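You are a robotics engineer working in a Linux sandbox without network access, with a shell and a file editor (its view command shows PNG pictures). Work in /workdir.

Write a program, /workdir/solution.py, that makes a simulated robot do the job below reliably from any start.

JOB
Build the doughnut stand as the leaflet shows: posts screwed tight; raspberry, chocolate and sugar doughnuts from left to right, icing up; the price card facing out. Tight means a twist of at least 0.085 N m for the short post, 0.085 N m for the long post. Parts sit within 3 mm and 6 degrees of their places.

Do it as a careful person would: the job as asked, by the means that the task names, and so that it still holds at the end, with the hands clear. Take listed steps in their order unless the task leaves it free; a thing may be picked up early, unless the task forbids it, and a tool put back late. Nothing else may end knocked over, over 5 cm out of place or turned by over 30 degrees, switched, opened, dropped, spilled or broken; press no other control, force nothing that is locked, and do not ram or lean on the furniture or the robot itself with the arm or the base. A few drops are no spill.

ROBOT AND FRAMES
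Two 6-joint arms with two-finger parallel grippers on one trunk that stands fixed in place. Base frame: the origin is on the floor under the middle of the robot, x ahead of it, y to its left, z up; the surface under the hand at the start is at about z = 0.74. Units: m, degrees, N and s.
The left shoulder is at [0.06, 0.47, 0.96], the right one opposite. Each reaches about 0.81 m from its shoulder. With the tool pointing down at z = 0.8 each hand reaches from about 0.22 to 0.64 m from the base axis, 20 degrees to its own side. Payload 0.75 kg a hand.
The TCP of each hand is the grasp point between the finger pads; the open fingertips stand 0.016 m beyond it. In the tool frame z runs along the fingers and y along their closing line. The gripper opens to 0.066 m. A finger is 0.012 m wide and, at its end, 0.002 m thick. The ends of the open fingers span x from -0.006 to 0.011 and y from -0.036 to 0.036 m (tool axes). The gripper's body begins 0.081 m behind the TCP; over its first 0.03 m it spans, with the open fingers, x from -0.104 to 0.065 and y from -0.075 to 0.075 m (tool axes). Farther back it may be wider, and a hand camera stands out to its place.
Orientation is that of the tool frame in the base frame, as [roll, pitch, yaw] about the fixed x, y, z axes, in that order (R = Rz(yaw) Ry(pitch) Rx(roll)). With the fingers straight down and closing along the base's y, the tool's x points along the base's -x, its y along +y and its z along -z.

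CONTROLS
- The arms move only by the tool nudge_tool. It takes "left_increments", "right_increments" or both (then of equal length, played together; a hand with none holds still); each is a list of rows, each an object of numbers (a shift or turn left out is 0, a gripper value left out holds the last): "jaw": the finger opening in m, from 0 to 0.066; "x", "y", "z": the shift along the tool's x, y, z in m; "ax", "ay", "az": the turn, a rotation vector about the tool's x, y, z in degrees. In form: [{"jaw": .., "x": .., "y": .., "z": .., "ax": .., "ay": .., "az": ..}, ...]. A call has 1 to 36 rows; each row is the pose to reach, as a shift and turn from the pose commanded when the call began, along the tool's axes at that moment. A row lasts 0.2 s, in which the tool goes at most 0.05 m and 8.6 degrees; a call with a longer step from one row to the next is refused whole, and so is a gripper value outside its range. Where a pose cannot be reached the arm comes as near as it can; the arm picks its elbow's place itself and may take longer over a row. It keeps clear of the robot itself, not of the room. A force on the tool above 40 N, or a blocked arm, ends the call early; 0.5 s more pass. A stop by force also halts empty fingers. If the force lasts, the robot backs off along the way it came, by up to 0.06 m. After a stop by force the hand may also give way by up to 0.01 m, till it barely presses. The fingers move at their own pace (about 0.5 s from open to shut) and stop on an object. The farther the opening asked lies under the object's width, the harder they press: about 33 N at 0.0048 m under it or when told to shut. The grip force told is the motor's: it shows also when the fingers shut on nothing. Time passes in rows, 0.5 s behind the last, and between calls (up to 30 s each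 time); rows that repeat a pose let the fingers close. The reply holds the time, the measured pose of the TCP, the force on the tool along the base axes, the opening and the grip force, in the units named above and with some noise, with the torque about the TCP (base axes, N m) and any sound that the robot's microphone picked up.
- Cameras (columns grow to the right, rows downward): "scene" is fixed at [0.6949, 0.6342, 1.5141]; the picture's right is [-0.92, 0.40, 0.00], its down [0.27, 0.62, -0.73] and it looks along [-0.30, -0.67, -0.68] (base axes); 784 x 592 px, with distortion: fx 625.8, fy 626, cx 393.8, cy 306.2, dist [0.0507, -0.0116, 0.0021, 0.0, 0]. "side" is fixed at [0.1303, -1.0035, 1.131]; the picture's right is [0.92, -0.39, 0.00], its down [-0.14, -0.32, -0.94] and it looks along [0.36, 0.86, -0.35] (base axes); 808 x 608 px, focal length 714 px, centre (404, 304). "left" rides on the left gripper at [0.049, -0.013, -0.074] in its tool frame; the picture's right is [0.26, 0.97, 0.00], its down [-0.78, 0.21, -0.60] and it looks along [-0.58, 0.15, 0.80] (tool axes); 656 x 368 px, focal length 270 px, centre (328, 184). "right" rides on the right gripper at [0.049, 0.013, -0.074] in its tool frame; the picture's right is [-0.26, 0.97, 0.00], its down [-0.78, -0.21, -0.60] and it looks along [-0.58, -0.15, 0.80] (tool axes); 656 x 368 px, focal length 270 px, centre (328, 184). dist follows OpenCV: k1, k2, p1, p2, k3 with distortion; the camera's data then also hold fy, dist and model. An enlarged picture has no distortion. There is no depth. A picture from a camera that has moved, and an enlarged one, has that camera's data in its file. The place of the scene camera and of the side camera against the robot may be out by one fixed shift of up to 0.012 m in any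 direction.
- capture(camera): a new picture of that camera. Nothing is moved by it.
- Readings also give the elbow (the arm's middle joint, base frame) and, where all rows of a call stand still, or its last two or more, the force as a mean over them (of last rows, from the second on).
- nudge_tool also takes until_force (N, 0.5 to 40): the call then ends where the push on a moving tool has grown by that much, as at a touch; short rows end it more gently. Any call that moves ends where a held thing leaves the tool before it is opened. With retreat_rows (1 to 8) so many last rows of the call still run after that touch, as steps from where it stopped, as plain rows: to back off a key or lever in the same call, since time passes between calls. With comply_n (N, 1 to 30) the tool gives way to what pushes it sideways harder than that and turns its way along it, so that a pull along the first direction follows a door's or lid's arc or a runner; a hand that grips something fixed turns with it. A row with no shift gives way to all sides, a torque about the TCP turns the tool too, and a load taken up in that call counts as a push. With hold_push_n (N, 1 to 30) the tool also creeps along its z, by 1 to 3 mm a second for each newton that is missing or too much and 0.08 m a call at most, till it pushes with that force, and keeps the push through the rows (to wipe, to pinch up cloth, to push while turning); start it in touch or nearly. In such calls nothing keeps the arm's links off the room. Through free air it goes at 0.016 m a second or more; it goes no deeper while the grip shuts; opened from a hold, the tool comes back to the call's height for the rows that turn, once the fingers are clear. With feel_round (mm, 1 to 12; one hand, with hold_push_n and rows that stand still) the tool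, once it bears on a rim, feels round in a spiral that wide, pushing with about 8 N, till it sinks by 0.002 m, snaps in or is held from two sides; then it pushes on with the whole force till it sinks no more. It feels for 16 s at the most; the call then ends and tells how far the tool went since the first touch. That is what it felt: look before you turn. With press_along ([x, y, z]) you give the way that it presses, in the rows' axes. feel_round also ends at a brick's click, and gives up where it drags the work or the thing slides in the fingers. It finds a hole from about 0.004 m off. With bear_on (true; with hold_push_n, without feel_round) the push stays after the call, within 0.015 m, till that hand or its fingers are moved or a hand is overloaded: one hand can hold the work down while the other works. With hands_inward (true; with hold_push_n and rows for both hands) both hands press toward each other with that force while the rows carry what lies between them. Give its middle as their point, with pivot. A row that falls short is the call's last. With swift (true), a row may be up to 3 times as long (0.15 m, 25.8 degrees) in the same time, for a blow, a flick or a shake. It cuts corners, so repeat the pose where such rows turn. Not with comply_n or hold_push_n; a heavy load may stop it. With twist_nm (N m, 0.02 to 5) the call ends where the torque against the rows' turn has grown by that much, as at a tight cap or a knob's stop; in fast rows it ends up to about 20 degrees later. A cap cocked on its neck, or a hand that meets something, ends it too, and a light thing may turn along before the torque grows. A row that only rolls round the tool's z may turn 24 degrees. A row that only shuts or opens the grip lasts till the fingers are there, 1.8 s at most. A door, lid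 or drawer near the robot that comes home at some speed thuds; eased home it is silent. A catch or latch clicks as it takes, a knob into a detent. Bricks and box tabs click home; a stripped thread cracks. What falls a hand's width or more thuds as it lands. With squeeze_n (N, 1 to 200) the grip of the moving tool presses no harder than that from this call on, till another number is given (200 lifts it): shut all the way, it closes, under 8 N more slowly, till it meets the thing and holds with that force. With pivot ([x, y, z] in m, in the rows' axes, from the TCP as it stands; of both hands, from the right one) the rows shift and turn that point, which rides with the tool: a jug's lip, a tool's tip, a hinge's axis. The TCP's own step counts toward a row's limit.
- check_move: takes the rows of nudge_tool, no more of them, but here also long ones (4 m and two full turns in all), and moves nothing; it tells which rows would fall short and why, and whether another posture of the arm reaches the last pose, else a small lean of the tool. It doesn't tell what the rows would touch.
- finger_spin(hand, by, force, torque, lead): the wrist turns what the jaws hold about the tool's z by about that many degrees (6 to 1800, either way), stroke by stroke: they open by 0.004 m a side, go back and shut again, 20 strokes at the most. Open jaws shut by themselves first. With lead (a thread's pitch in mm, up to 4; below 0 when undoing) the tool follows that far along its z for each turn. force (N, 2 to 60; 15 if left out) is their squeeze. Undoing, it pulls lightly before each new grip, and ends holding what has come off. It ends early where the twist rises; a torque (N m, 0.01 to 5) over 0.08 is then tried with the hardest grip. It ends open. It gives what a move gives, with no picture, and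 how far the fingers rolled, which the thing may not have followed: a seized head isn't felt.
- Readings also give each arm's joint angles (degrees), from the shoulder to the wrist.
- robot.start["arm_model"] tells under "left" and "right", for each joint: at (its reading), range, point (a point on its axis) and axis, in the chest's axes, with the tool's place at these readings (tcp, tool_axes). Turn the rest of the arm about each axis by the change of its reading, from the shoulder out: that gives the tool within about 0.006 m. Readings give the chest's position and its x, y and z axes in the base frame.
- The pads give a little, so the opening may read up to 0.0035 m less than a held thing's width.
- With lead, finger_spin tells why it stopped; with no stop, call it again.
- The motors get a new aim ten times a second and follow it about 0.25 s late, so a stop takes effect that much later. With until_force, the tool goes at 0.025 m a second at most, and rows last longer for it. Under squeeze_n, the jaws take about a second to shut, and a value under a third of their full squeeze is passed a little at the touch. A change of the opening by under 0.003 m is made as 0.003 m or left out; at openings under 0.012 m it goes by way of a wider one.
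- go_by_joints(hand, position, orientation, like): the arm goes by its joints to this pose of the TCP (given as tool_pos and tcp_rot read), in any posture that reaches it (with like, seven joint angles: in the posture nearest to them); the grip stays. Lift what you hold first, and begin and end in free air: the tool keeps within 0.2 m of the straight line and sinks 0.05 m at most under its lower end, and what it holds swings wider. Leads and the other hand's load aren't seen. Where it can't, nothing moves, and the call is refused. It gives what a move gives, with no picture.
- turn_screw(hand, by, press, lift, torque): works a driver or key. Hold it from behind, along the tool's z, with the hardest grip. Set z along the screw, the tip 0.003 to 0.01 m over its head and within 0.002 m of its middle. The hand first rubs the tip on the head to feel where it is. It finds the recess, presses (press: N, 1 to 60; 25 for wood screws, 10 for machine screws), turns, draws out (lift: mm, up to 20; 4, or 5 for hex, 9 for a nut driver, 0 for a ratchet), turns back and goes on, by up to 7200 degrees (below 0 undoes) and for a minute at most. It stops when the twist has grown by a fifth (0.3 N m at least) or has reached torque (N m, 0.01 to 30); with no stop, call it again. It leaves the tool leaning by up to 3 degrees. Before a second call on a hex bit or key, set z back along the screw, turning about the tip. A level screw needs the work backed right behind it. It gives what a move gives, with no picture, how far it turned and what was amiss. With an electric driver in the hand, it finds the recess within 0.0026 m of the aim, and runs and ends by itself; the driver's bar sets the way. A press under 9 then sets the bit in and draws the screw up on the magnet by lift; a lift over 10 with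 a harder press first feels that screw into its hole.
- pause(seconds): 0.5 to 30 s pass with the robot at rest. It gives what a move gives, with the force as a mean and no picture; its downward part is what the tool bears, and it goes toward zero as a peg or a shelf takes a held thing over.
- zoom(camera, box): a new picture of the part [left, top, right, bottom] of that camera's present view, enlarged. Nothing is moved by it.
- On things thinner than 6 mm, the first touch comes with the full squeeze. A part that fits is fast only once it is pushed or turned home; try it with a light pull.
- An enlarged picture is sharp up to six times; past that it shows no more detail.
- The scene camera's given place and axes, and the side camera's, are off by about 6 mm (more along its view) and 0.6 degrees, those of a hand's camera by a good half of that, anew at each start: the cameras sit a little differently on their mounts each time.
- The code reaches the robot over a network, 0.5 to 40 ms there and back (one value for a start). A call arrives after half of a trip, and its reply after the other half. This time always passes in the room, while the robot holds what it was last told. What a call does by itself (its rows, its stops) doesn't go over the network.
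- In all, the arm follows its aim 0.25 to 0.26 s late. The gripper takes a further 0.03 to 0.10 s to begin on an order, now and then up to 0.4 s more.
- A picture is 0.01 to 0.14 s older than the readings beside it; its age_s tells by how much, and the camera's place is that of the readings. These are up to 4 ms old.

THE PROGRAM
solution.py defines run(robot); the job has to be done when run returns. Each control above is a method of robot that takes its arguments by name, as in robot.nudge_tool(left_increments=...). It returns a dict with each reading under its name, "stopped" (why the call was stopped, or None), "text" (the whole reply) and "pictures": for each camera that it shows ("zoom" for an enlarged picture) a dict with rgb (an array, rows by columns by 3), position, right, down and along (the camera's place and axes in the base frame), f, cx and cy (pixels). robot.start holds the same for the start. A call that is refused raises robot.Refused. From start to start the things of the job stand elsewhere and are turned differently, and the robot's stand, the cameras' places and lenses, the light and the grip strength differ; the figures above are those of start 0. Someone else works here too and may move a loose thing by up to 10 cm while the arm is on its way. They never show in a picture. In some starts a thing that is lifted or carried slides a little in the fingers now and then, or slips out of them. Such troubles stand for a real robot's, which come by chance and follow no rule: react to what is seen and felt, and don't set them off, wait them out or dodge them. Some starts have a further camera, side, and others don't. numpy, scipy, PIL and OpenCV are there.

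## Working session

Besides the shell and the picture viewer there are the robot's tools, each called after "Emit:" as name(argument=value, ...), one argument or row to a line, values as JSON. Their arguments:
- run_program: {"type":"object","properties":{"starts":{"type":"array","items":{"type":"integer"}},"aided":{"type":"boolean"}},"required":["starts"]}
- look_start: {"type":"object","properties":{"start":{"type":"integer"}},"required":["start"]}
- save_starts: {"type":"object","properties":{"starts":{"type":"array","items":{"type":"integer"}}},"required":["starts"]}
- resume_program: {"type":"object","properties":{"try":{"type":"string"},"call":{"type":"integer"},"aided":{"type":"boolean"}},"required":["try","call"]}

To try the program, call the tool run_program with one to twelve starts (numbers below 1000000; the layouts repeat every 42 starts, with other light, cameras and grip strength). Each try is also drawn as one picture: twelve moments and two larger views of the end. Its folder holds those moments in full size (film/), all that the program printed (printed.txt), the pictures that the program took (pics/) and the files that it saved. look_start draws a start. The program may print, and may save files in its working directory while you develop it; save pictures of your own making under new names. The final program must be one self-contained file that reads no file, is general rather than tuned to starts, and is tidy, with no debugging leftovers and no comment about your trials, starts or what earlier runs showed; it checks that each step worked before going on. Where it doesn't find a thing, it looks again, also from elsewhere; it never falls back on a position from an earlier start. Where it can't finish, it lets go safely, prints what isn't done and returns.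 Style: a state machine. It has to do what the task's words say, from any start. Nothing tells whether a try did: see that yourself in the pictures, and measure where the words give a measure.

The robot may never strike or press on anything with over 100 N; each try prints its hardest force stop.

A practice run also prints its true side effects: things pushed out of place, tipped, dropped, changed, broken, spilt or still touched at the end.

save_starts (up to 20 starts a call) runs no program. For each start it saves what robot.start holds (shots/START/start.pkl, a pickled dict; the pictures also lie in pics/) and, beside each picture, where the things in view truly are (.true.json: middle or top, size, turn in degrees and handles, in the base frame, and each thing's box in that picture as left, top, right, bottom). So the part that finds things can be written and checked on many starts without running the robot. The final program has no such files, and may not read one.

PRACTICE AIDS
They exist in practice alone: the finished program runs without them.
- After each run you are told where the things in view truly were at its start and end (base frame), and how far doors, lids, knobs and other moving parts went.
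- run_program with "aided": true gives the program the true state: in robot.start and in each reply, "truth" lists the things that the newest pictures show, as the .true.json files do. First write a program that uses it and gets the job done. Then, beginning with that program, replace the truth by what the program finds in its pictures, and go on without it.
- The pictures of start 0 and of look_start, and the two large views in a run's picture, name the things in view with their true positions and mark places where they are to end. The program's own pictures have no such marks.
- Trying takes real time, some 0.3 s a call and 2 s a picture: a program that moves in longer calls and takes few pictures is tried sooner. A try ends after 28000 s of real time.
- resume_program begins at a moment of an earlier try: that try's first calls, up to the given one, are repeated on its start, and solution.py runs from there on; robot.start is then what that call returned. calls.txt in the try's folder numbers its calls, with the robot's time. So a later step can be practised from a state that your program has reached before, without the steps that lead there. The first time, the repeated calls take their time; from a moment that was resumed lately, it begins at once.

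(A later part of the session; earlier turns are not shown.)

```bash
cd /workdir && cat src/70_skills.py src/80_machine.py
```

```text
# ---------------------------------------------------------------- looking, taking and putting
HOVER, CARD_HOVER = 0.035, 0.033
LEAST_SUPPORT = 0.45                    # the share of a part's outline that has to show where it is thought to be
PECKS = 0.001 * np.array([0.0, 1.4, -1.4, 0.0, 2.8, -2.8, 0.7, -0.7, 4.2, -4.2])
CARD_TRIES = 0.001 * np.array([(0.0, 1.5), (0.0, 2.5), (0.8, 2.0), (-0.8, 2.0), (1.6, 1.5), (-1.6, 1.5), (0.4, 3.0), (-0.4, 3.0)])
TIPPING_TILT, TIPPING_HEIGHT = -55, 0.056
TIGHT, POST_SQUEEZE = 0.085, 30         # N m, N
PROOF_TWISTS = 10 * (TIGHT,) + 3 * (0.07,) + 3 * (0.055,)   # a weak grip slips before the wrist feels the whole twist


class Fitter:
    """The two arms at the bench, and the moves that the job is made of."""

    def __init__(self, robot):
        self.arms = [Arm(robot, "left"), Arm(robot, "right")]
        self.bench = Bench()
        self.stand = self.bench.stand
        self.arm = self.arms[0]     # the arm at work; the other one is parked
        self.thing = None           # the part in its hand
        self.held = None            # that part's pose in the tool frame
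        self.mishaps = []           # the last places where the hand lost, missed or tipped a part

    # ---- getting about
    def park(self, arm):
        place = np.r_[arm.shoulder[:2] + (0.20, -0.10 * arm.side), 1.05]
        goal = arm.joints_for(pose(place, tool_rotation(-20 * arm.side)))
        if np.abs(goal - arm.q).max() > 6:
            travel(arm, goal, self.bench.obstacles() + [BLANKET], 0.22)

    def use(self, arm):
        for other in self.arms:
            if other is not arm:
                self.park(other)
        self.arm = arm

    def go(self, tool):
        travel(self.arm, self.arm.joints_for(tool), self.bench.obstacles())

    def back_off(self, way, most):
        """Draws the hand back the given way, as far as the arm can."""
        for distance in np.arange(most, 0.005, -0.01):
            path = self.arm.line_path(self.arm.tool, shifted(self.arm.tool, distance * way), 0.03)
            if path is not None:
                return self.arm.follow(path, learn=False)

    def look_at(self, target, distance, cover=(), **how):
        """A list with the view of the target from this far off, or an empty one if the arm cannot get there."""
        obstacles = self.bench.obstacles() + list(cover)
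        goal = viewpoint(self.arm, np.asarray(target), distance, obstacles, **how)
        if goal is None:
            return []
        travel(self.arm, goal, obstacles)
        return [self.arm.look()]

    def look_around(self, target, distance, cover=(), tilt=10):
        """Views of the target from up to three sides."""
        self.use(nearest_arm(self.arms, target))
        return [view for turn in (-60, 0, 60) for view in self.look_at(target, distance, cover, turn=turn, least_tilt=tilt)]

    # ---- finding things
    def survey(self, shift):
        """Looks the whole table over with both hands, calibrating them the first time."""
        views = []
        for arm in self.arms:
            self.use(arm)
            if arm.jaw < 0.06:
                self.park(arm)
                arm.grip(WIDE_OPEN)
            for x, y in SURVEY_SPOTS:
                views += self.look_at((x + shift[0], -arm.side * y + shift[1], TABLE), 0.38, [BLANKET])
            if arm not in self.stand.tips:
                views += self.calibrate(views)
        atlas, bench = Atlas(views), self.bench
        if bench.holder is not None:
            self.find_base(self.stand.pose, atlas)
        bench.read(atlas)
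        if not all(bench.twists):
            for place in [bench.rack[:3, 3]] + [self.stand.place(STUDS[1])] * all(bench.built):
                views += self.look_around(place + 0.06 * UP, 0.24, [BLANKET], tilt=20)
            bench.read_posts(Atlas(views))
        if bench.unchecked is not None:
            self.read_stack(bench.unchecked)
        for thing in bench.parts():
            doubtful = thing.kind == OVERTURNED or any(flat_distance(thing.place, place) < 0.07 for place in self.mishaps)
            if thing.is_round and (doubtful or not bench.lies_flat(thing)) and not self.study(thing) and doubtful:
                bench.things.remove(thing)
        self.search(views)

    def search(self, views):
        """Seeks the parts that are missing, with a closer look at the base, at where the last mishaps were, and at the posts."""
        missing = [kind for kind in ("disc", *POST_LENGTHS, OVERTURNED) for _ in range(self.bench.missing(kind))]
        for place in [self.stand.pose[:3, 3], *self.mishaps] if missing else ():
            views = views + self.look_around(place, 0.27, [BLANKET], tilt=0)
        for kind in missing:
            for thing in self.bench.seek(kind, views):
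                if self.study(thing) and self.bench.adopt(thing):
                    break
        for stud in range(3) if self.bench.missing(OVERTURNED) and all(self.bench.twists) else ():
            self.read_stack(stud)

    def note_mishap(self):
        self.mishaps = self.mishaps[-1:] + [np.r_[apply(self.arm.tool, 0.02 * UP)[:2], TABLE + 0.02]]

    def study(self, thing):
        """Finds from several sides how a part lies that may lean on something; tells whether it shows clearly."""
        views = self.look_around(thing.middle, 0.2)
        found, support = thing.fit_fallen(views)
        if support < LEAST_SUPPORT:
            return False
        middle = apply(found, thing.height / 2 * UP)
        thing.pose = pose(np.r_[middle[:2], self.bench.floor_at(middle)])
        is_free = lean(found[:3, 2]) < 3.0 or thing.is_round and self.bench.lies_flat(thing)
        if not is_free or abs(middle[2] - thing.middle[2]) > 0.005:
            thing.pose = found
        if thing.is_ring:
            thing.kind = flavour_of(*top_colours(views, found))
        return True

    def calibrate(self, views):
        guess, score = spot_slab(Atlas(views)) if self.stand.pose is None else (self.stand.pose, 1.0)
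        if score < 0.3:
            raise Setback("the base is not in sight")
        obstacles, views = self.bench.obstacles(), []
        for q in calibration_poses(self.arm, guess, obstacles, 8):
            travel(self.arm, q, obstacles)
            views.append(self.arm.look())
        self.stand.calibrate_on(views, guess)
        return views

    def find_base(self, guess, atlas=None):
        """Measures the base's pose anew, from several sides if need be."""
        if atlas is not None:
            spotted, score = spot_slab(atlas)
            guess = spotted if score > 0.3 else guess
        for distance, turn in ((0.28, 0), (0.34, 70), (0.34, -70), (0.40, 0), (0.22, 35), (0.22, -35)):
            for view in self.look_at(guess[:3, 3], distance, [BLANKET], turn=turn):
                found = self.stand.locate(view, guess)
                if found is not None:
                    self.stand.pose = levelled(found, MARBLE)
                    return
        raise Setback("the base is not in sight")

    def see_base(self, view):
        """The base's pose from this view or, if that shows too little of it, from another look and back here."""
        seen, q, known = self.stand.track(view), self.arm.q, self.stand.pose
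        if seen is not None:
            return seen
        glance = plan_glance(self.arm, self.bench)
        if glance is not None:
            self.go(glance)
            seen = self.stand.track(self.arm.look())
        if seen is None:
            self.find_base(known)
            seen = self.stand.pose
            if np.max(flat_distance(apply(known, STUDS), apply(seen, STUDS))) > 0.004:
                raise Setback("the base is not where it was")
        travel(self.arm, q, self.bench.obstacles())
        return seen

    def measure(self, thing, views, rough):
        """Fits a part to the views; gives how far from its last known place it lies."""
        if thing.is_round and self.bench.lies_flat(thing):
            thing.pose = pose(np.r_[thing.place[:2], self.bench.floor_at(thing.place)])
            spread = (0.01, 0.01, 0.0001, 0.01, 0.01, 0.01)
        elif thing.is_round:
            spread = (0.01, 0.01, 0.0005, 1.0, 1.0, 0.01)
        elif thing.kind == "card":
            spread = (0.01, 0.01, 0.001, 3.0, 0.5, 6.0)
        else:
            spread = (0.006, 0.006, 0.0015, 2.0, 2.0, 0.01)
        found, support = thing.fit(views, thing.pose, spread, rough)
        if support < LEAST_SUPPORT:
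            raise Setback(f"a {thing.kind} is not where it was")
        moved, thing.pose = flat_distance(found[:3, 3], thing.place), found
        return moved

    def measure_held(self, view):
        """Looks how the part lies in the fingers; gives by how much (degrees) it has swung there."""
        if self.thing.kind == "card":
            return 0.0
        found, support = self.thing.fit_held(view, self.held)
        if support < 0.5:
            return 0.0
        swing = lean(found[:3, 2] @ self.held[:3, :3])
        self.hold(self.thing, found)
        return swing

    # ---- taking and letting go
    def hold(self, thing, held):
        self.thing, self.held = thing, held
        self.arm.load = None if thing is None else apply(held, thing.hull_points())

    def is_gripping(self, thing):
        return thing.grip_range[0] < self.arm.opening < thing.grip_range[1]

    def pick(self, arm, thing, rotation):
        """Takes a part and lifts it; False if it lay elsewhere than thought, so that the grip needs a new plan."""
        self.use(arm)
        arm.jaw, views, known = thing.open_jaw, [], thing.pose
        if not thing.is_round:
            facing = heading(thing.pose[:3, 1]) if thing.kind == "card" else arm.bearing(thing.place)
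            for aside in (0, 50) if thing.kind == "card" else (50,):
                views += self.look_at(apply(thing.pose, 0.7 * thing.height * UP), 0.17, least_tilt=10,
                                      turn=wrap(arm.bearing(thing.place) - facing + aside))
        self.go(thing.grip_pose(rotation) @ pose((0.0, 0.0, -APPROACH)))
        views.append(arm.look())
        if self.measure(thing, views, rough=True) > 0.008:
            return False
        if thing.kind == "card":
            rotation = rot_z(heading(thing.pose[:3, 0]) - heading(known[:3, 0])) @ rotation
        arm.line(thing.grip_pose(rotation) @ pose((0.0, 0.0, -0.028)))
        self.measure(thing, views[:-1] + [arm.look()], rough=False)
        grip = thing.grip_pose(rotation)
        arm.line(grip @ pose((0.0, 0.0, -0.008)), 0.03)
        arm.line(grip, 0.01)
        arm.settle(grip, level=0.001, tries=3)
        arm.grip(0.0, thing.squeeze, rows=9 if thing.is_ring else 5)
        if not self.is_gripping(thing):
            raise Setback(f"the fingers missed the {thing.kind}")
        self.hold(thing, thing.in_grip(arm.tool))
        self.bench.things.remove(thing)
        arm.line(shifted(arm.tool, (0.025 if thing.is_round else 0.038) * UP), 0.03)
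        self.check_hold()
        self.measure_held(arm.look())
        return True

    def check_hold(self):
        if not self.is_gripping(self.thing):
            raise Setback(f"the {self.thing.kind} slipped out of the fingers")

    def let_go(self):
        """Opens the fingers and draws the hand back."""
        self.arm.grip(self.thing.release_jaw, self.thing.squeeze, rows=4)
        self.hold(None, None)
        self.arm.line(self.arm.tool @ pose((0.0, 0.0, -0.035)))

    def lower(self, entry, depth, point=None, give=0.0033):
        """Lowers the hand from above the entry pose till it is depth under it or held up; gives how far under it got."""
        arm, point = self.arm, self.held[:3, 3] if point is None else point
        arm.line(shifted(entry, 0.008 * UP), 0.03)
        arm.line(shifted(entry, 0.002 * UP), 0.01)
        arm.settle(shifted(entry, 0.002 * UP), point, level=0.0005)
        return self.press(entry, 0.0005, depth, point, 0.0015, give)

    def press(self, entry, start, depth, point, step, give=0.0033):
        for aim in np.r_[np.arange(start, depth, step), depth]:
            self.arm.line(shifted(entry, -aim * UP), 0.012, learn=False)
            sunk = apply(entry, point)[2] - apply(self.arm.tool, point)[2]
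            if aim - sunk > give:
                break
        self.check_hold()
        return sunk

    def play(self, tool, point):
        """How far a point of the held part follows when the hand is moved to and fro along its closing line."""
        places = []
        for side in (1, -1, 0):
            self.arm.line(tool @ pose((0.0, 0.003 * side, 0.0)), 0.012, learn=False)
            places.append(apply(self.arm.tool, point))
        return abs((places[0] - places[1]) @ tool[:3, 1])

    # ---- moving things on the table
    def set_down(self, spot):
        cost, tool = plan_put(self.arm, self.bench, self.thing, self.held, spot, HOVER, on_stand=False, caution=0.3)
        if tool is None:
            raise Setback(f"there is no room to set the {self.thing.kind} down")
        self.go(shifted(tool, HOVER * UP))
        self.check_hold()
        self.arm.line(shifted(tool, 0.008 * UP), 0.03)
        self.press(tool, -0.003, 0.0, self.held[:3, 3], 0.003)
        self.thing.pose = levelled(self.arm.tool @ self.held, spot[2, 3])
        self.thing.moves += 1
        self.bench.things.insert(0, self.thing)
        self.let_go()

    def put_aside(self):
        """Sets the held part down on a free spot, so that it can be taken with a better grip."""
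        spots = Spots(self.bench, self.thing, nearest_arm(self.arms, self.stand.pose[:3, 3]))
        spot = spots.best(self.arm, self.held, tries=30)[1]
        if spot is None:
            raise Setback(f"there is no spot for the {self.thing.kind}")
        self.set_down(spot)

    def tip_over(self):
        """Swings a doughnut that was taken at a slant past the upright, and lets it tip on to its other side."""
        self.held = inverse(pose(TIPPING_HEIGHT * UP, tool_rotation(0, TIPPING_TILT)))
        self.put_aside()
        self.note_mishap()

    def free_hand(self):
        """Sets down whatever the hand still holds: the card on its holder, any other part on a free spot."""
        if self.thing is not None and self.is_gripping(self.thing):
            self.back_off(UP, 0.12)
            if self.thing.kind == "card":
                self.set_down(self.bench.holder @ pose((0.0, 0.0, HOLDER_FLOOR)))
            else:
                self.put_aside()

    def ferry(self, thing, arm, rotation, spot):
        """Moves a part to a spot, having seen that the spot is bare."""
        self.use(arm)
        around = apply(spot, lathe([(radius, 0.005) for radius in (0.01, 0.02, 0.03)], 12))
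        for view in self.look_at(spot[:3, 3], 0.25):
            if flat_distance(spot[:3, 3], thing.place) > 0.08 and view.sample(view.ground, view.project(around[None])).mean() < 0.6:
                raise Setback("a spot that seemed free is taken")
        if self.pick(arm, thing, rotation):
< truncated lines 307-494 >
...          base = self.see_base(view)
            support, count, ring = top_ring(view, base @ pose(STUDS[stud] + DISC_HEIGHT * UP), range(max(1, known - 1), known + 2))
            if ring is not None:
                ring.pose = levelled(inverse(base) @ ring.pose, DISC_HEIGHT + RING_HEIGHT * (count - 1))
            readings.append((support, (count, ring and ring.kind), ring))
            clear = [seen for support, seen, _ in readings if support > 0.75]
            if expected in clear or len(clear) > len(set(clear)):
                break
        support, seen, ring = max(readings, key=lambda reading: reading[0] + 0.2 * (reading[1] == expected), default=(0.0, None, None))
        if support < LEAST_SUPPORT:
            raise Setback("the doughnut on the post does not show clearly")
        built[2:] = [FLAVOURS[stud]] * seen[0]
        if seen != expected:
            self.bench.unchecked = stud
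        return ring

    def retake_ring(self, stud, ring):
        """Grips the top doughnut of a stack, given its pose on the stand; gives the base's pose as seen from there."""
        built, local = self.bench.built[stud], ring.pose
        ring.pose = self.stand.pose @ local
        built.pop()
        plan = plan_regrip(self.arms, self.bench, ring, self.arm)
        built.append(ring.kind)
        if plan is None:
            return None
        arm, grip = plan
        self.use(arm)
        arm.jaw = WIDE_OPEN
        self.go(grip @ pose((0.0, 0.0, -0.04)))
        base = self.see_base(arm.look())
        grip, ring.pose = shifted(grip, apply(base, local[:3, 3]) - ring.place), base @ local
        arm.line(grip @ pose((0.0, 0.0, -0.008)), 0.03)
        arm.line(grip, 0.01)
        arm.settle(grip, level=0.001, height=0.0015, tries=4)
        arm.grip(0.0, ring.squeeze, rows=9)
        if not self.is_gripping(ring):
            raise Setback("the fingers missed the doughnut on its post")
        built.pop()
        self.hold(ring, ring.in_grip(arm.tool))
        return base

    def see_card(self):
        """The card as it shows at its slot, or None."""
        card = Thing("card", self.stand.pose @ pose(SLOT))
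        self.arm.jaw = WIDE_OPEN
        found, support = card.fit(self.look_around(card.middle, 0.2), card.pose, (0.002, 0.001, 0.005, 8.0, 4.0, 1.0))
        return Thing("card", found) if support > LEAST_SUPPORT else None

    def square_card(self):
        """Presses the card's lower edge on to the marble, which sets it square in the fingers, and sees how it then lies."""
        arm, places = self.arm, [SLOT + (x, 0.003, 0.0) for x in STUDS[::2, 0]]
        place = cheapest((self.plan_seat(place, 0.02)[0], place) for place in places)[1]
        if place is None:
            raise Setback("there is no room to set the card square")
        seat = self.hover_over(place, 0.02)
        self.press(seat @ inverse(self.held), -0.008, 0.008, PAD, 0.003, give=0.0045)
        self.thing.pose = levelled(arm.tool @ self.held, seat[2, 3])
        held = self.thing.in_grip(arm.tool)
        arm.line(shifted(arm.tool, 0.018 * UP), 0.02, learn=False)
        self.hold(self.thing, held @ pose((card_slide(arm.look(), held), 0.0, 0.0)))

    def insert_card(self):
        """Puts one corner into the slot first, slides it to the slot's end, and then lets the card down level."""
        arm = self.arm
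        for aside, beyond in CARD_TRIES:
            self.square_card()
            mouth = shifted(self.hover_over(SLOT, CARD_HOVER), BRASS[2] * UP)
            end = np.sign((arm.shoulder - mouth[:3, 3]) @ mouth[:3, 0])
            corner, middle = np.array([end * CARD[0] / 2, 0.0, 0.0]), self.held[:3, 3]

            def tool(outward, depth, slant):
                card = mouth @ pose(corner + (end * outward, aside, -depth), rot_y(end * slant)) @ pose(-corner)
                return card @ inverse(self.held)

            if self.lower(tool(-0.0025, 0.0, 7.0), 0.005, apply(self.held, corner)) > 0.0025:
                for slant in (7.0, 4.0, 2.0, 0.0):
                    arm.line(tool(beyond, 0.004, slant), 0.01, learn=False)
                sunk = self.press(tool(0.0, 0.0, 0.0), 0.005, 0.007, middle, 0.002)
                if sunk > 0.004 and self.play(tool(0.0, sunk - 0.001, 0.0), middle) < 0.004:
                    if self.press(tool(0.0, 0.0, 0.0), 0.008, BRASS[2] + 0.001, middle, 0.002) > BRASS[2] - 0.0025:
                        self.bench.card_in_slot = True
                        self.let_go()
                        return
            arm.line(shifted(arm.tool, 0.02 * UP), 0.02, learn=False)
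        raise Setback("the card does not go into its slot")


# ---------------------------------------------------------------- the state machine
class State(Enum):
    SURVEY = auto()
    TIDY = auto()
    PLACE_BASE = auto()
    DISCS = auto()
    POSTS = auto()
    DOUGHNUTS = auto()
    CENTRE = auto()
    CARD = auto()
    INSPECT = auto()
    RECOVER = auto()
    DONE = auto()


MOST_STEPS, MOST_SETBACKS = 200, 10
RING_TOLERANCES = (0.0014, 0.0016, 0.0019, 0.0022, np.inf)
SURVEY_SHIFTS = ((0.0, 0.0), (0.04, 0.05), (-0.04, -0.05), (0.04, -0.05), (-0.04, 0.05))


class Job:
    """Each state does one step of the leaflet and gives the state that follows."""

    def __init__(self, robot):
        self.robot, self.fitter = robot, Fitter(robot)
        self.bench, self.stand = self.fitter.bench, self.fitter.stand
        self.surveys = 0
        self.due = None     # the part that was last taken in order to be fitted
        self.states = {State.SURVEY: self.survey, State.TIDY: self.tidy, State.PLACE_BASE: self.place_base,
                       State.DISCS: self.discs, State.POSTS: self.posts, State.DOUGHNUTS: self.doughnuts,
                       State.CENTRE: self.centre, State.CARD: self.card, State.INSPECT: self.inspect,
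                       State.RECOVER: self.recover}

    def work(self):
        state, setbacks = State.SURVEY, 0
        for _ in range(MOST_STEPS):
            try:
                state = self.states[state]()
            except (Setback, self.robot.Refused) as setback:
                print(f"Setback in {state.name}: {setback}")
                state, setbacks = State.RECOVER, setbacks + 1
            if state is State.DONE or setbacks > MOST_SETBACKS:
                break
        self.finish()

    def next_step(self):
        built = self.bench.built
        if self.fitter.thing is None and any(not thing.setbacks for thing in self.bench.strays()):
            return State.TIDY
        if not any(built) and out_of_reach(planar(self.stand.pose[:3, 3]), planar(self.stand.pose[:3, 0]), self.bench) > 0:
            return State.PLACE_BASE
        if not all(built):
            return State.DISCS
        if not all(self.bench.twists):
            return State.POSTS
        if self.bench.unchecked is not None and self.fitter.thing is None:
            return State.CENTRE
        if any(self.bench.wanted(flavour) > 0 for flavour in FLAVOURS):
            return State.DOUGHNUTS
        return State.INSPECT if self.bench.card_in_slot else State.CARD

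    def fetch(self, kind, local, hover):
        """Works towards having a part in the hand that can fit it; tells whether that is now so."""
        fitter, bench = self.fitter, self.bench
        if fitter.thing is not None:
            return True
        things, target = bench.loose(kind), self.stand.pose @ pose(local)
        if not things:
            raise Setback(f"no {kind} is in sight")

        def fitting(caution):
            return cheapest((cost, (arm, thing, rotation)) for arm in fitter.arms for thing in things
                            for cost, rotation in [plan_fitting(arm, bench, thing, target, hover, caution)])

        (cost, choice), receiver, ferry = fitting(1.0), nearest_arm(fitter.arms, target[:3, 3]), None
        if choice is None:
            ferry = plan_detour(fitter.arms, bench, things, receiver)
            if ferry is None and (choice := fitting(0.3)[1]) is None:
                raise Setback(f"no {kind} can be brought to the stand")
        elif things[0].is_round and not choice[1].moves and cost > best_fitting(receiver, bench, things[0], target, hover) + 4.0:
            ferry = cheapest((cost, (thing, *plan)) for thing in things if not thing.moves
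                             for cost, plan in [plan_ferry(fitter.arms, bench, thing, receiver)] if plan)[1]
        if ferry is None:
            self.due = choice[1]
            return fitter.pick(*choice)
        fitter.ferry(*ferry)
        return False

    def survey(self):
        self.surveys += 1
        self.fitter.survey(SURVEY_SHIFTS[(self.surveys - 1) % len(SURVEY_SHIFTS)])
        return self.next_step()

    def tidy(self):
        """Sets a part that has fallen back on the table, the right way up; one that no hand can take is left for later."""
        fitter, thing = self.fitter, next(thing for thing in self.bench.strays() if not thing.setbacks)
        grip = cheapest((cost, (arm, thing, rotation)) for arm in fitter.arms if thing.kind == OVERTURNED
                        for cost, rotation in [plan_pick(arm, self.bench, thing, *fitting_tilts(thing))])[1]
        if grip is not None:
            if fitter.pick(*grip):
                fitter.tip_over()
                return State.SURVEY
        elif ferry := plan_detour(fitter.arms, self.bench, [thing], nearest_arm(fitter.arms, self.stand.pose[:3, 3])):
            fitter.ferry(*ferry)
        else:
            thing.setbacks += 1
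        return self.next_step()

    def place_base(self):
        arm, grip, shift, in_the_way, lane = plan_drag(self.fitter.arms, self.bench)
        if not in_the_way:
            self.fitter.drag(arm, grip, shift)
            return self.next_step()
        thing = in_the_way[0]
        plan = plan_ferry(self.fitter.arms, self.bench, thing, nearest_arm(self.fitter.arms, lane[-1]), lane)[1]
        if plan is None:
            raise Setback(f"a {thing.kind} cannot be taken out of the base's way")
        self.fitter.ferry(thing, *plan)
        return self.next_step()

    def discs(self):
        stud = self.bench.built.index([])
        if self.fetch("disc", STUDS[stud], STUD_HEIGHT + 0.02):
            self.fitter.fit_disc(stud)
        return self.next_step()

    def posts(self):
        stud = next(stud for stud in (1, 0, 2) if not self.bench.twists[stud])
        if len(self.bench.built[stud]) > 1:
            self.fitter.tighten(stud)
        elif self.fetch(POSTS[stud], STUDS[stud] + THREAD_START * UP, 0.024):
            self.fitter.stand_post(stud)
        return self.next_step()

    def doughnuts(self):
        stud = next(stud for stud in range(3) if self.bench.wanted(FLAVOURS[stud]) > 0)
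        local, over = self.fitter.ring_seat(stud)
        if self.fetch(FLAVOURS[stud], local, over + 0.015):
            self.bench.unchecked = stud
            self.fitter.thread_ring(stud)
        return self.next_step()

    def centre(self):
        """Looks at the doughnut that went on last, and shifts it till it lies round its post's middle."""
        fitter, stud = self.fitter, self.bench.unchecked
        for tolerance in RING_TOLERANCES:
            ring = fitter.read_stack(stud)
            if ring is None or ring.kind == FLAVOURS[stud] and flat_distance(ring.place, STUDS[stud]) <= tolerance:
                break
            middle = STUDS[stud] + ring.place[2] * UP
            base = fitter.retake_ring(stud, ring)
            if ring.kind != FLAVOURS[stud]:
                raise Setback(f"a wrong doughnut has got on to the {FLAVOURS[stud]} post")
            if base is None:
                break
            fitter.lay_ring(stud, apply(base, middle))
        self.bench.unchecked = None
        return self.next_step()

    def card(self):
        if self.fetch("card", SLOT, CARD_HOVER):
            self.fitter.insert_card()
        return self.next_step()

    def inspect(self):
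        """Checks that the card sits home and that each stack is still whole and true."""
        fitter, bench = self.fitter, self.bench
        fitter.find_base(self.stand.pose)
        card = fitter.see_card()
        bench.card_in_slot = card is not None and card.place[2] < MARBLE + 0.003 and lean(card.pose[:3, 2]) < 6.0
        if card is None:
            raise Setback("the card does not show in its slot")
        if not bench.card_in_slot:
            bench.things.append(card)
            return self.next_step()
        for stud in range(3):
            ring = fitter.read_stack(stud)
            if bench.unchecked is not None:
                return State.SURVEY
            bench.offsets[stud] = flat_distance(ring.place, STUDS[stud])
        bench.inspected = True
        return State.DONE

    def recover(self):
        fitter, arm = self.fitter, self.fitter.arm
        arm.take_reading(self.robot.pause(seconds=1.0))
        if fitter.thing is not None and fitter.is_gripping(fitter.thing):
            fitter.back_off(UP, 0.12)
            fitter.thing.setbacks += 1
            if fitter.thing.setbacks % 2:
                fitter.find_base(self.stand.pose)
            if fitter.thing is not self.due or fitter.thing.setbacks % 2 == 0 and fitter.thing.kind != "card":
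                fitter.put_aside()
            return self.next_step()
        fitter.note_mishap()
        fitter.hold(None, None)
        arm.grip(max(arm.jaw, arm.opening + 0.012 if arm.opening < 0.05 else WIDE_OPEN))
        fitter.back_off(-arm.tool[:3, 2], 0.04)
        return State.SURVEY

    def finish(self):
        """Sets down what is still held, takes the hands away, and tells what is not done."""
        fitter = self.fitter
        for step in (fitter.free_hand, *(lambda arm=arm: fitter.park(arm) for arm in fitter.arms)):
            try:
                step()
            except (Setback, self.robot.Refused) as setback:
                print(f"Setback at the end: {setback}")
        print("\n".join(f"Not done: {fault}." for fault in self.faults()) or "The doughnut stand is built.")

    def faults(self):
        bench = self.bench
        for stud, flavour in enumerate(FLAVOURS):
            if not bench.built[stud]:
                yield f"the {flavour} place has no disc"
            if not bench.twists[stud]:
                yield f"the {flavour} place has no tight post"
            elif bench.twists[stud] < TIGHT:
                yield f"the post of the {flavour} place was felt to hold only {bench.twists[stud]} N m"
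            if bench.wanted(flavour) > 0:
                yield f"{bench.wanted(flavour)} {flavour} doughnuts are not on their post"
            if bench.offsets[stud] > 0.003:
                yield f"the top {flavour} doughnut lies off its post's middle"
        if not bench.card_in_slot:
            yield "the price card is not in its slot"
        if not bench.inspected:
            yield "the last inspection"


def run(robot):
    Job(robot).work()
```

```bash
cd /workdir && sed -n 305,500p src/70_skills.py
```

```text
                raise Setback("a spot that seemed free is taken")
        if self.pick(arm, thing, rotation):
            self.set_down(spot)

    def drag(self, arm, grip, shift):
        """Pulls the base along the table by one of its studs."""
        self.use(arm)
        arm.jaw, before = 0.03, self.stand.pose
        self.go(shifted(grip, 0.05 * UP))
        grip = self.see_base(arm.look()) @ inverse(before) @ grip
        arm.line(shifted(grip, 0.008 * UP), 0.03)
        arm.line(grip, 0.01)
        arm.settle(grip, tries=3)
        arm.grip(0.0, rows=5)
        arm.haul(shift)
        arm.grip(0.0, rows=2)
        made = arm.tool[:3, 3] - grip[:3, 3]
        arm.grip(0.03)
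        arm.line(shifted(arm.tool, 0.04 * UP))
        stud = min(STUDS, key=lambda stud: flat_distance(apply(before, stud), grip[:3, 3]))
        centres, turns = dragged(planar(before[:3, 3]), planar(before[:3, 0]), planar(stud), planar(made) / DRAG_STEP / 20)
        self.stand.pose = pose((centres[-1].real, centres[-1].imag, MARBLE), rot_z(np.angle(turns[-1], deg=True)))
        self.find_base(self.stand.pose)
        if np.max(flat_distance(apply(before, STUDS), self.stand.place(STUDS))) < 0.005:
            raise Setback("the base does not follow the pull")

    # ---- fitting the parts
    def plan_seat(self, local, hover):
        return plan_put(self.arm, self.bench, self.thing, self.held, self.stand.pose @ pose(local), hover, caution=0.3)

    def hover_over(self, local, hover):
        """Brings the held part over its place on the stand and looks; gives the part's pose there, as now seen."""
        for _ in range(3):
            tool = self.plan_seat(local, hover)[1]
            if tool is None:
                raise Setback(f"there is no room to fit the {self.thing.kind}")
            seat = inverse(self.stand.pose) @ tool @ self.held
            self.go(shifted(tool, (hover + local[2] - seat[2, 3]) * UP))
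            self.check_hold()
            view = self.arm.look()
            if self.measure_held(view) < 2.5:
                break
        return self.see_base(view) @ seat

    def seek_stud(self, entry, depth, caught, give):
        """Lowers the held part on to a stud, wiping to and fro if it is held up; gives how far it sank."""
        point = self.held[:3, 3]
        sunk = self.lower(entry, depth, give=give)
        if sunk < caught:
            self.play(shifted(entry, -(sunk + 0.002) * UP), point)
            sunk = self.press(entry, sunk + 0.002, max(depth, sunk + 0.002), point, 0.0015, give)
        return sunk

    def fit_disc(self, stud):
        for peck in PECKS:
            seat = self.hover_over(STUDS[stud], STUD_HEIGHT + 0.02)
            entry = shifted(seat, STUD_HEIGHT * UP) @ inverse(self.held) @ pose((peck, 0.0, 0.0))
            if (self.seek_stud(entry, 0.0065, 0.004, 0.0033) > 0.004
                    and self.press(entry, 0.009, STUD_HEIGHT, self.held[:3, 3], 0.003) > 0.013):
                self.bench.built[stud].append("disc")
                self.let_go()
                return
            self.arm.line(shifted(entry, 0.01 * UP), 0.02, learn=False)
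        raise Setback("the disc does not go on to its stud")

    def stands_over(self, seat):
        """Whether the held part shows upright and over this place."""
        self.measure_held(self.arm.look())
        part = self.arm.tool @ self.held
        return flat_distance(part[:3, 3], seat[:3, 3]) < 0.0045 and lean(part[:3, 2]) < 6.0

    def stand_post(self, stud):
        """Sets a post on its stud, where the thread begins."""
        for peck in PECKS:
            seat = self.hover_over(STUDS[stud] + THREAD_START * UP, 0.024)
            entry = shifted(seat, (STUD_HEIGHT - THREAD_START) * UP) @ inverse(self.held)
            entry = shifted(entry, peck * np.cross(entry[:3, 1], UP))
            sunk = self.seek_stud(entry, 0.008, 0.003, 0.0026)
            if (0.0005 < sunk < 0.006 and self.play(shifted(entry, (0.0012 - sunk) * UP), self.held[:3, 3]) < 0.0018
                    and self.stands_over(seat)):
                self.arm.line(shifted(entry, -(sunk + 0.001) * UP), 0.012, learn=False)
                self.bench.built[stud].append(self.thing.kind)
                self.let_go()
                return
            self.arm.line(shifted(entry, 0.01 * UP), 0.02, learn=False)
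        raise Setback("the post does not go on to its stud")

    def take_post(self, place):
        """Opens the fingers, turns the wrist all the way back, and grips the post afresh; gives where it holds it."""
        arm = self.arm
        arm.grip(0.03, rows=4)
        arm.settle(pose(place, tool_rotation(heading(-arm.tool[:3, 0]))), level=0.002, height=0.003, tries=2)
        arm.roll(-150 - arm.side * arm.q[5])
        arm.settle(pose(place, tool_rotation(heading(-arm.tool[:3, 0]))), level=0.001, height=0.0015, tries=3)
        arm.grip(0.0, POST_SQUEEZE, rows=5)
        if not 0.011 < arm.opening < 0.016:
            raise Setback("the fingers missed the post on its stud")
        return np.r_[place[:2], arm.tool[2, 3]]

    def bear_on_post(self, gripped, depth):
        """Presses the post lightly on to its thread, which otherwise may not bite."""
        self.arm.line(pose(gripped - depth * UP, tool_rotation(heading(-self.arm.tool[:3, 0]))), 0.012, learn=False)

    def reach_for_post(self, stud):
        """Brings the open fingers round the top of a post that stands on its stud; gives the tool's place."""
        post = Thing(POSTS[stud], self.stand.pose @ pose(STUDS[stud] + THREAD_START * UP))
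        self.use(nearest_arm(self.arms, post.place))
        arm, obstacles = self.arm, self.bench.obstacles()
        arm.jaw = post.open_jaw
        grips = [post.grip_pose(tool_rotation(arm.bearing(post.place) + turn)) for turn in range(-140, 141, 20)]
        above = cheapest((awkwardness(arm, [tool], arm.jaw, obstacles) + 6 * unseen_marble(arm, tool, self.stand), tool)
                         for tool in (shifted(grip, 0.03 * UP) for grip in grips))[1]
        if above is None:
            raise Setback("no hand can stand upright over the post")
        self.go(above)
        view = arm.look()
        post.pose = self.see_base(view) @ pose(STUDS[stud] + THREAD_START * UP)
        place = post.grip_pose(above[:3, :3])[:3, 3] - 0.005 * UP
        self.measure(post, [view], rough=True)
        arm.line(pose(place, above[:3, :3]), 0.03)
        return place

    def tighten(self, stud):
        """Runs a post down its thread, twists it till the fingers slip, and measures the twist that it withstands."""
        place, bench = self.reach_for_post(stud), self.bench
        arm = self.arm
        while bench.turns[stud] < THREAD_TURNS:
            gripped = self.take_post(place - bench.turns[stud] * THREAD_PITCH * UP)
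            self.bear_on_post(gripped, 0.0015)
            for _ in range(4):
                arm.roll(75)
                if arm.tool[2, 3] < gripped[2] + 0.0008:
                    bench.turns[stud] += 75 / 360
                else:
                    self.bear_on_post(gripped, 0.003)
                if bench.turns[stud] > THREAD_TURNS or flat_distance(arm.tool[:3, 3], place) > 0.004:
                    break
        place = place - THREAD_TURNS * THREAD_PITCH * UP
        for twist in PROOF_TWISTS:
            self.take_post(place)
            if not arm.roll(50, pace=5, twist_nm=twist):
                bench.twists[stud] = twist
                break
        for _ in range(3):
            self.take_post(place)
            arm.roll(35, pace=2.5)
        arm.grip(0.036, rows=4)
        arm.line(pose(place + 0.04 * UP, arm.tool[:3, :3]))
        if not bench.twists[stud]:
            raise Setback("the post does not come tight")

    def ring_seat(self, stud):
        """Where on the stand the next doughnut is to lie, and how far over that it clears the post."""
        height = self.bench.stack_top(stud) - MARBLE
        return STUDS[stud] + height * UP, DISC_HEIGHT + POST_LENGTHS[POSTS[stud]] - height

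    def lay_ring(self, stud, place):
        """Lets the held doughnut go a little over this place, centred as well as the arm can."""
        rotation = self.arm.tool[:3, :3]
        tool = pose(place + 0.003 * UP - rotation @ self.held[:3, 3], rotation)
        self.arm.line(tool, 0.012)
        self.arm.settle(tool, self.held[:3, 3], level=0.0006, height=0.002, tries=6)
        self.check_hold()
        self.bench.built[stud].append(self.thing.kind)
        self.let_go()

    def thread_ring(self, stud):
        local, over = self.ring_seat(stud)
        seat = self.hover_over(local, over + 0.015)
        tool = pose(seat[:3, 3] - self.arm.tool[:3, :3] @ self.held[:3, 3], self.arm.tool[:3, :3])
        entry = shifted(tool, (MARBLE + local[2] + over + 0.004 - seat[2, 3]) * UP)
        self.arm.line(entry, 0.02)
        self.arm.settle(entry, self.held[:3, 3], level=0.001, height=0.002, tries=3)
        self.arm.line(shifted(tool, 0.009 * UP), 0.035)
        self.lay_ring(stud, seat[:3, 3])

    def read_stack(self, stud):
        """Counts the doughnuts on a post from straight above; gives the top one, with its pose on the stand.

        Where a view is unclear or shows something else than expected, it takes further ones.
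        """
        built, readings = self.bench.built[stud], []
        eye, known = self.stand.place(STUDS[stud] + (DISC_HEIGHT + POST_LENGTHS[POSTS[stud]] + 0.105) * UP), len(built) - 2
        expected = known, FLAVOURS[stud] if known else None
        for arm, tool in plan_overhead(self.arms, self.bench, eye, self.arm):
            self.use(arm)
            arm.jaw = WIDE_OPEN
            self.go(tool)
            view = arm.look()
            base = self.see_base(view)
            support, count, ring = top_ring(view, base @ pose(STUDS[stud] + DISC_HEIGHT * UP), range(max(1, known - 1), known + 2))
            if ring is not None:
                ring.pose = levelled(inverse(base) @ ring.pose, DISC_HEIGHT + RING_HEIGHT * (count - 1))
            readings.append((support, (count, ring and ring.kind), ring))
            clear = [seen for support, seen, _ in readings if support > 0.75]
            if expected in clear or len(clear) > len(set(clear)):
```

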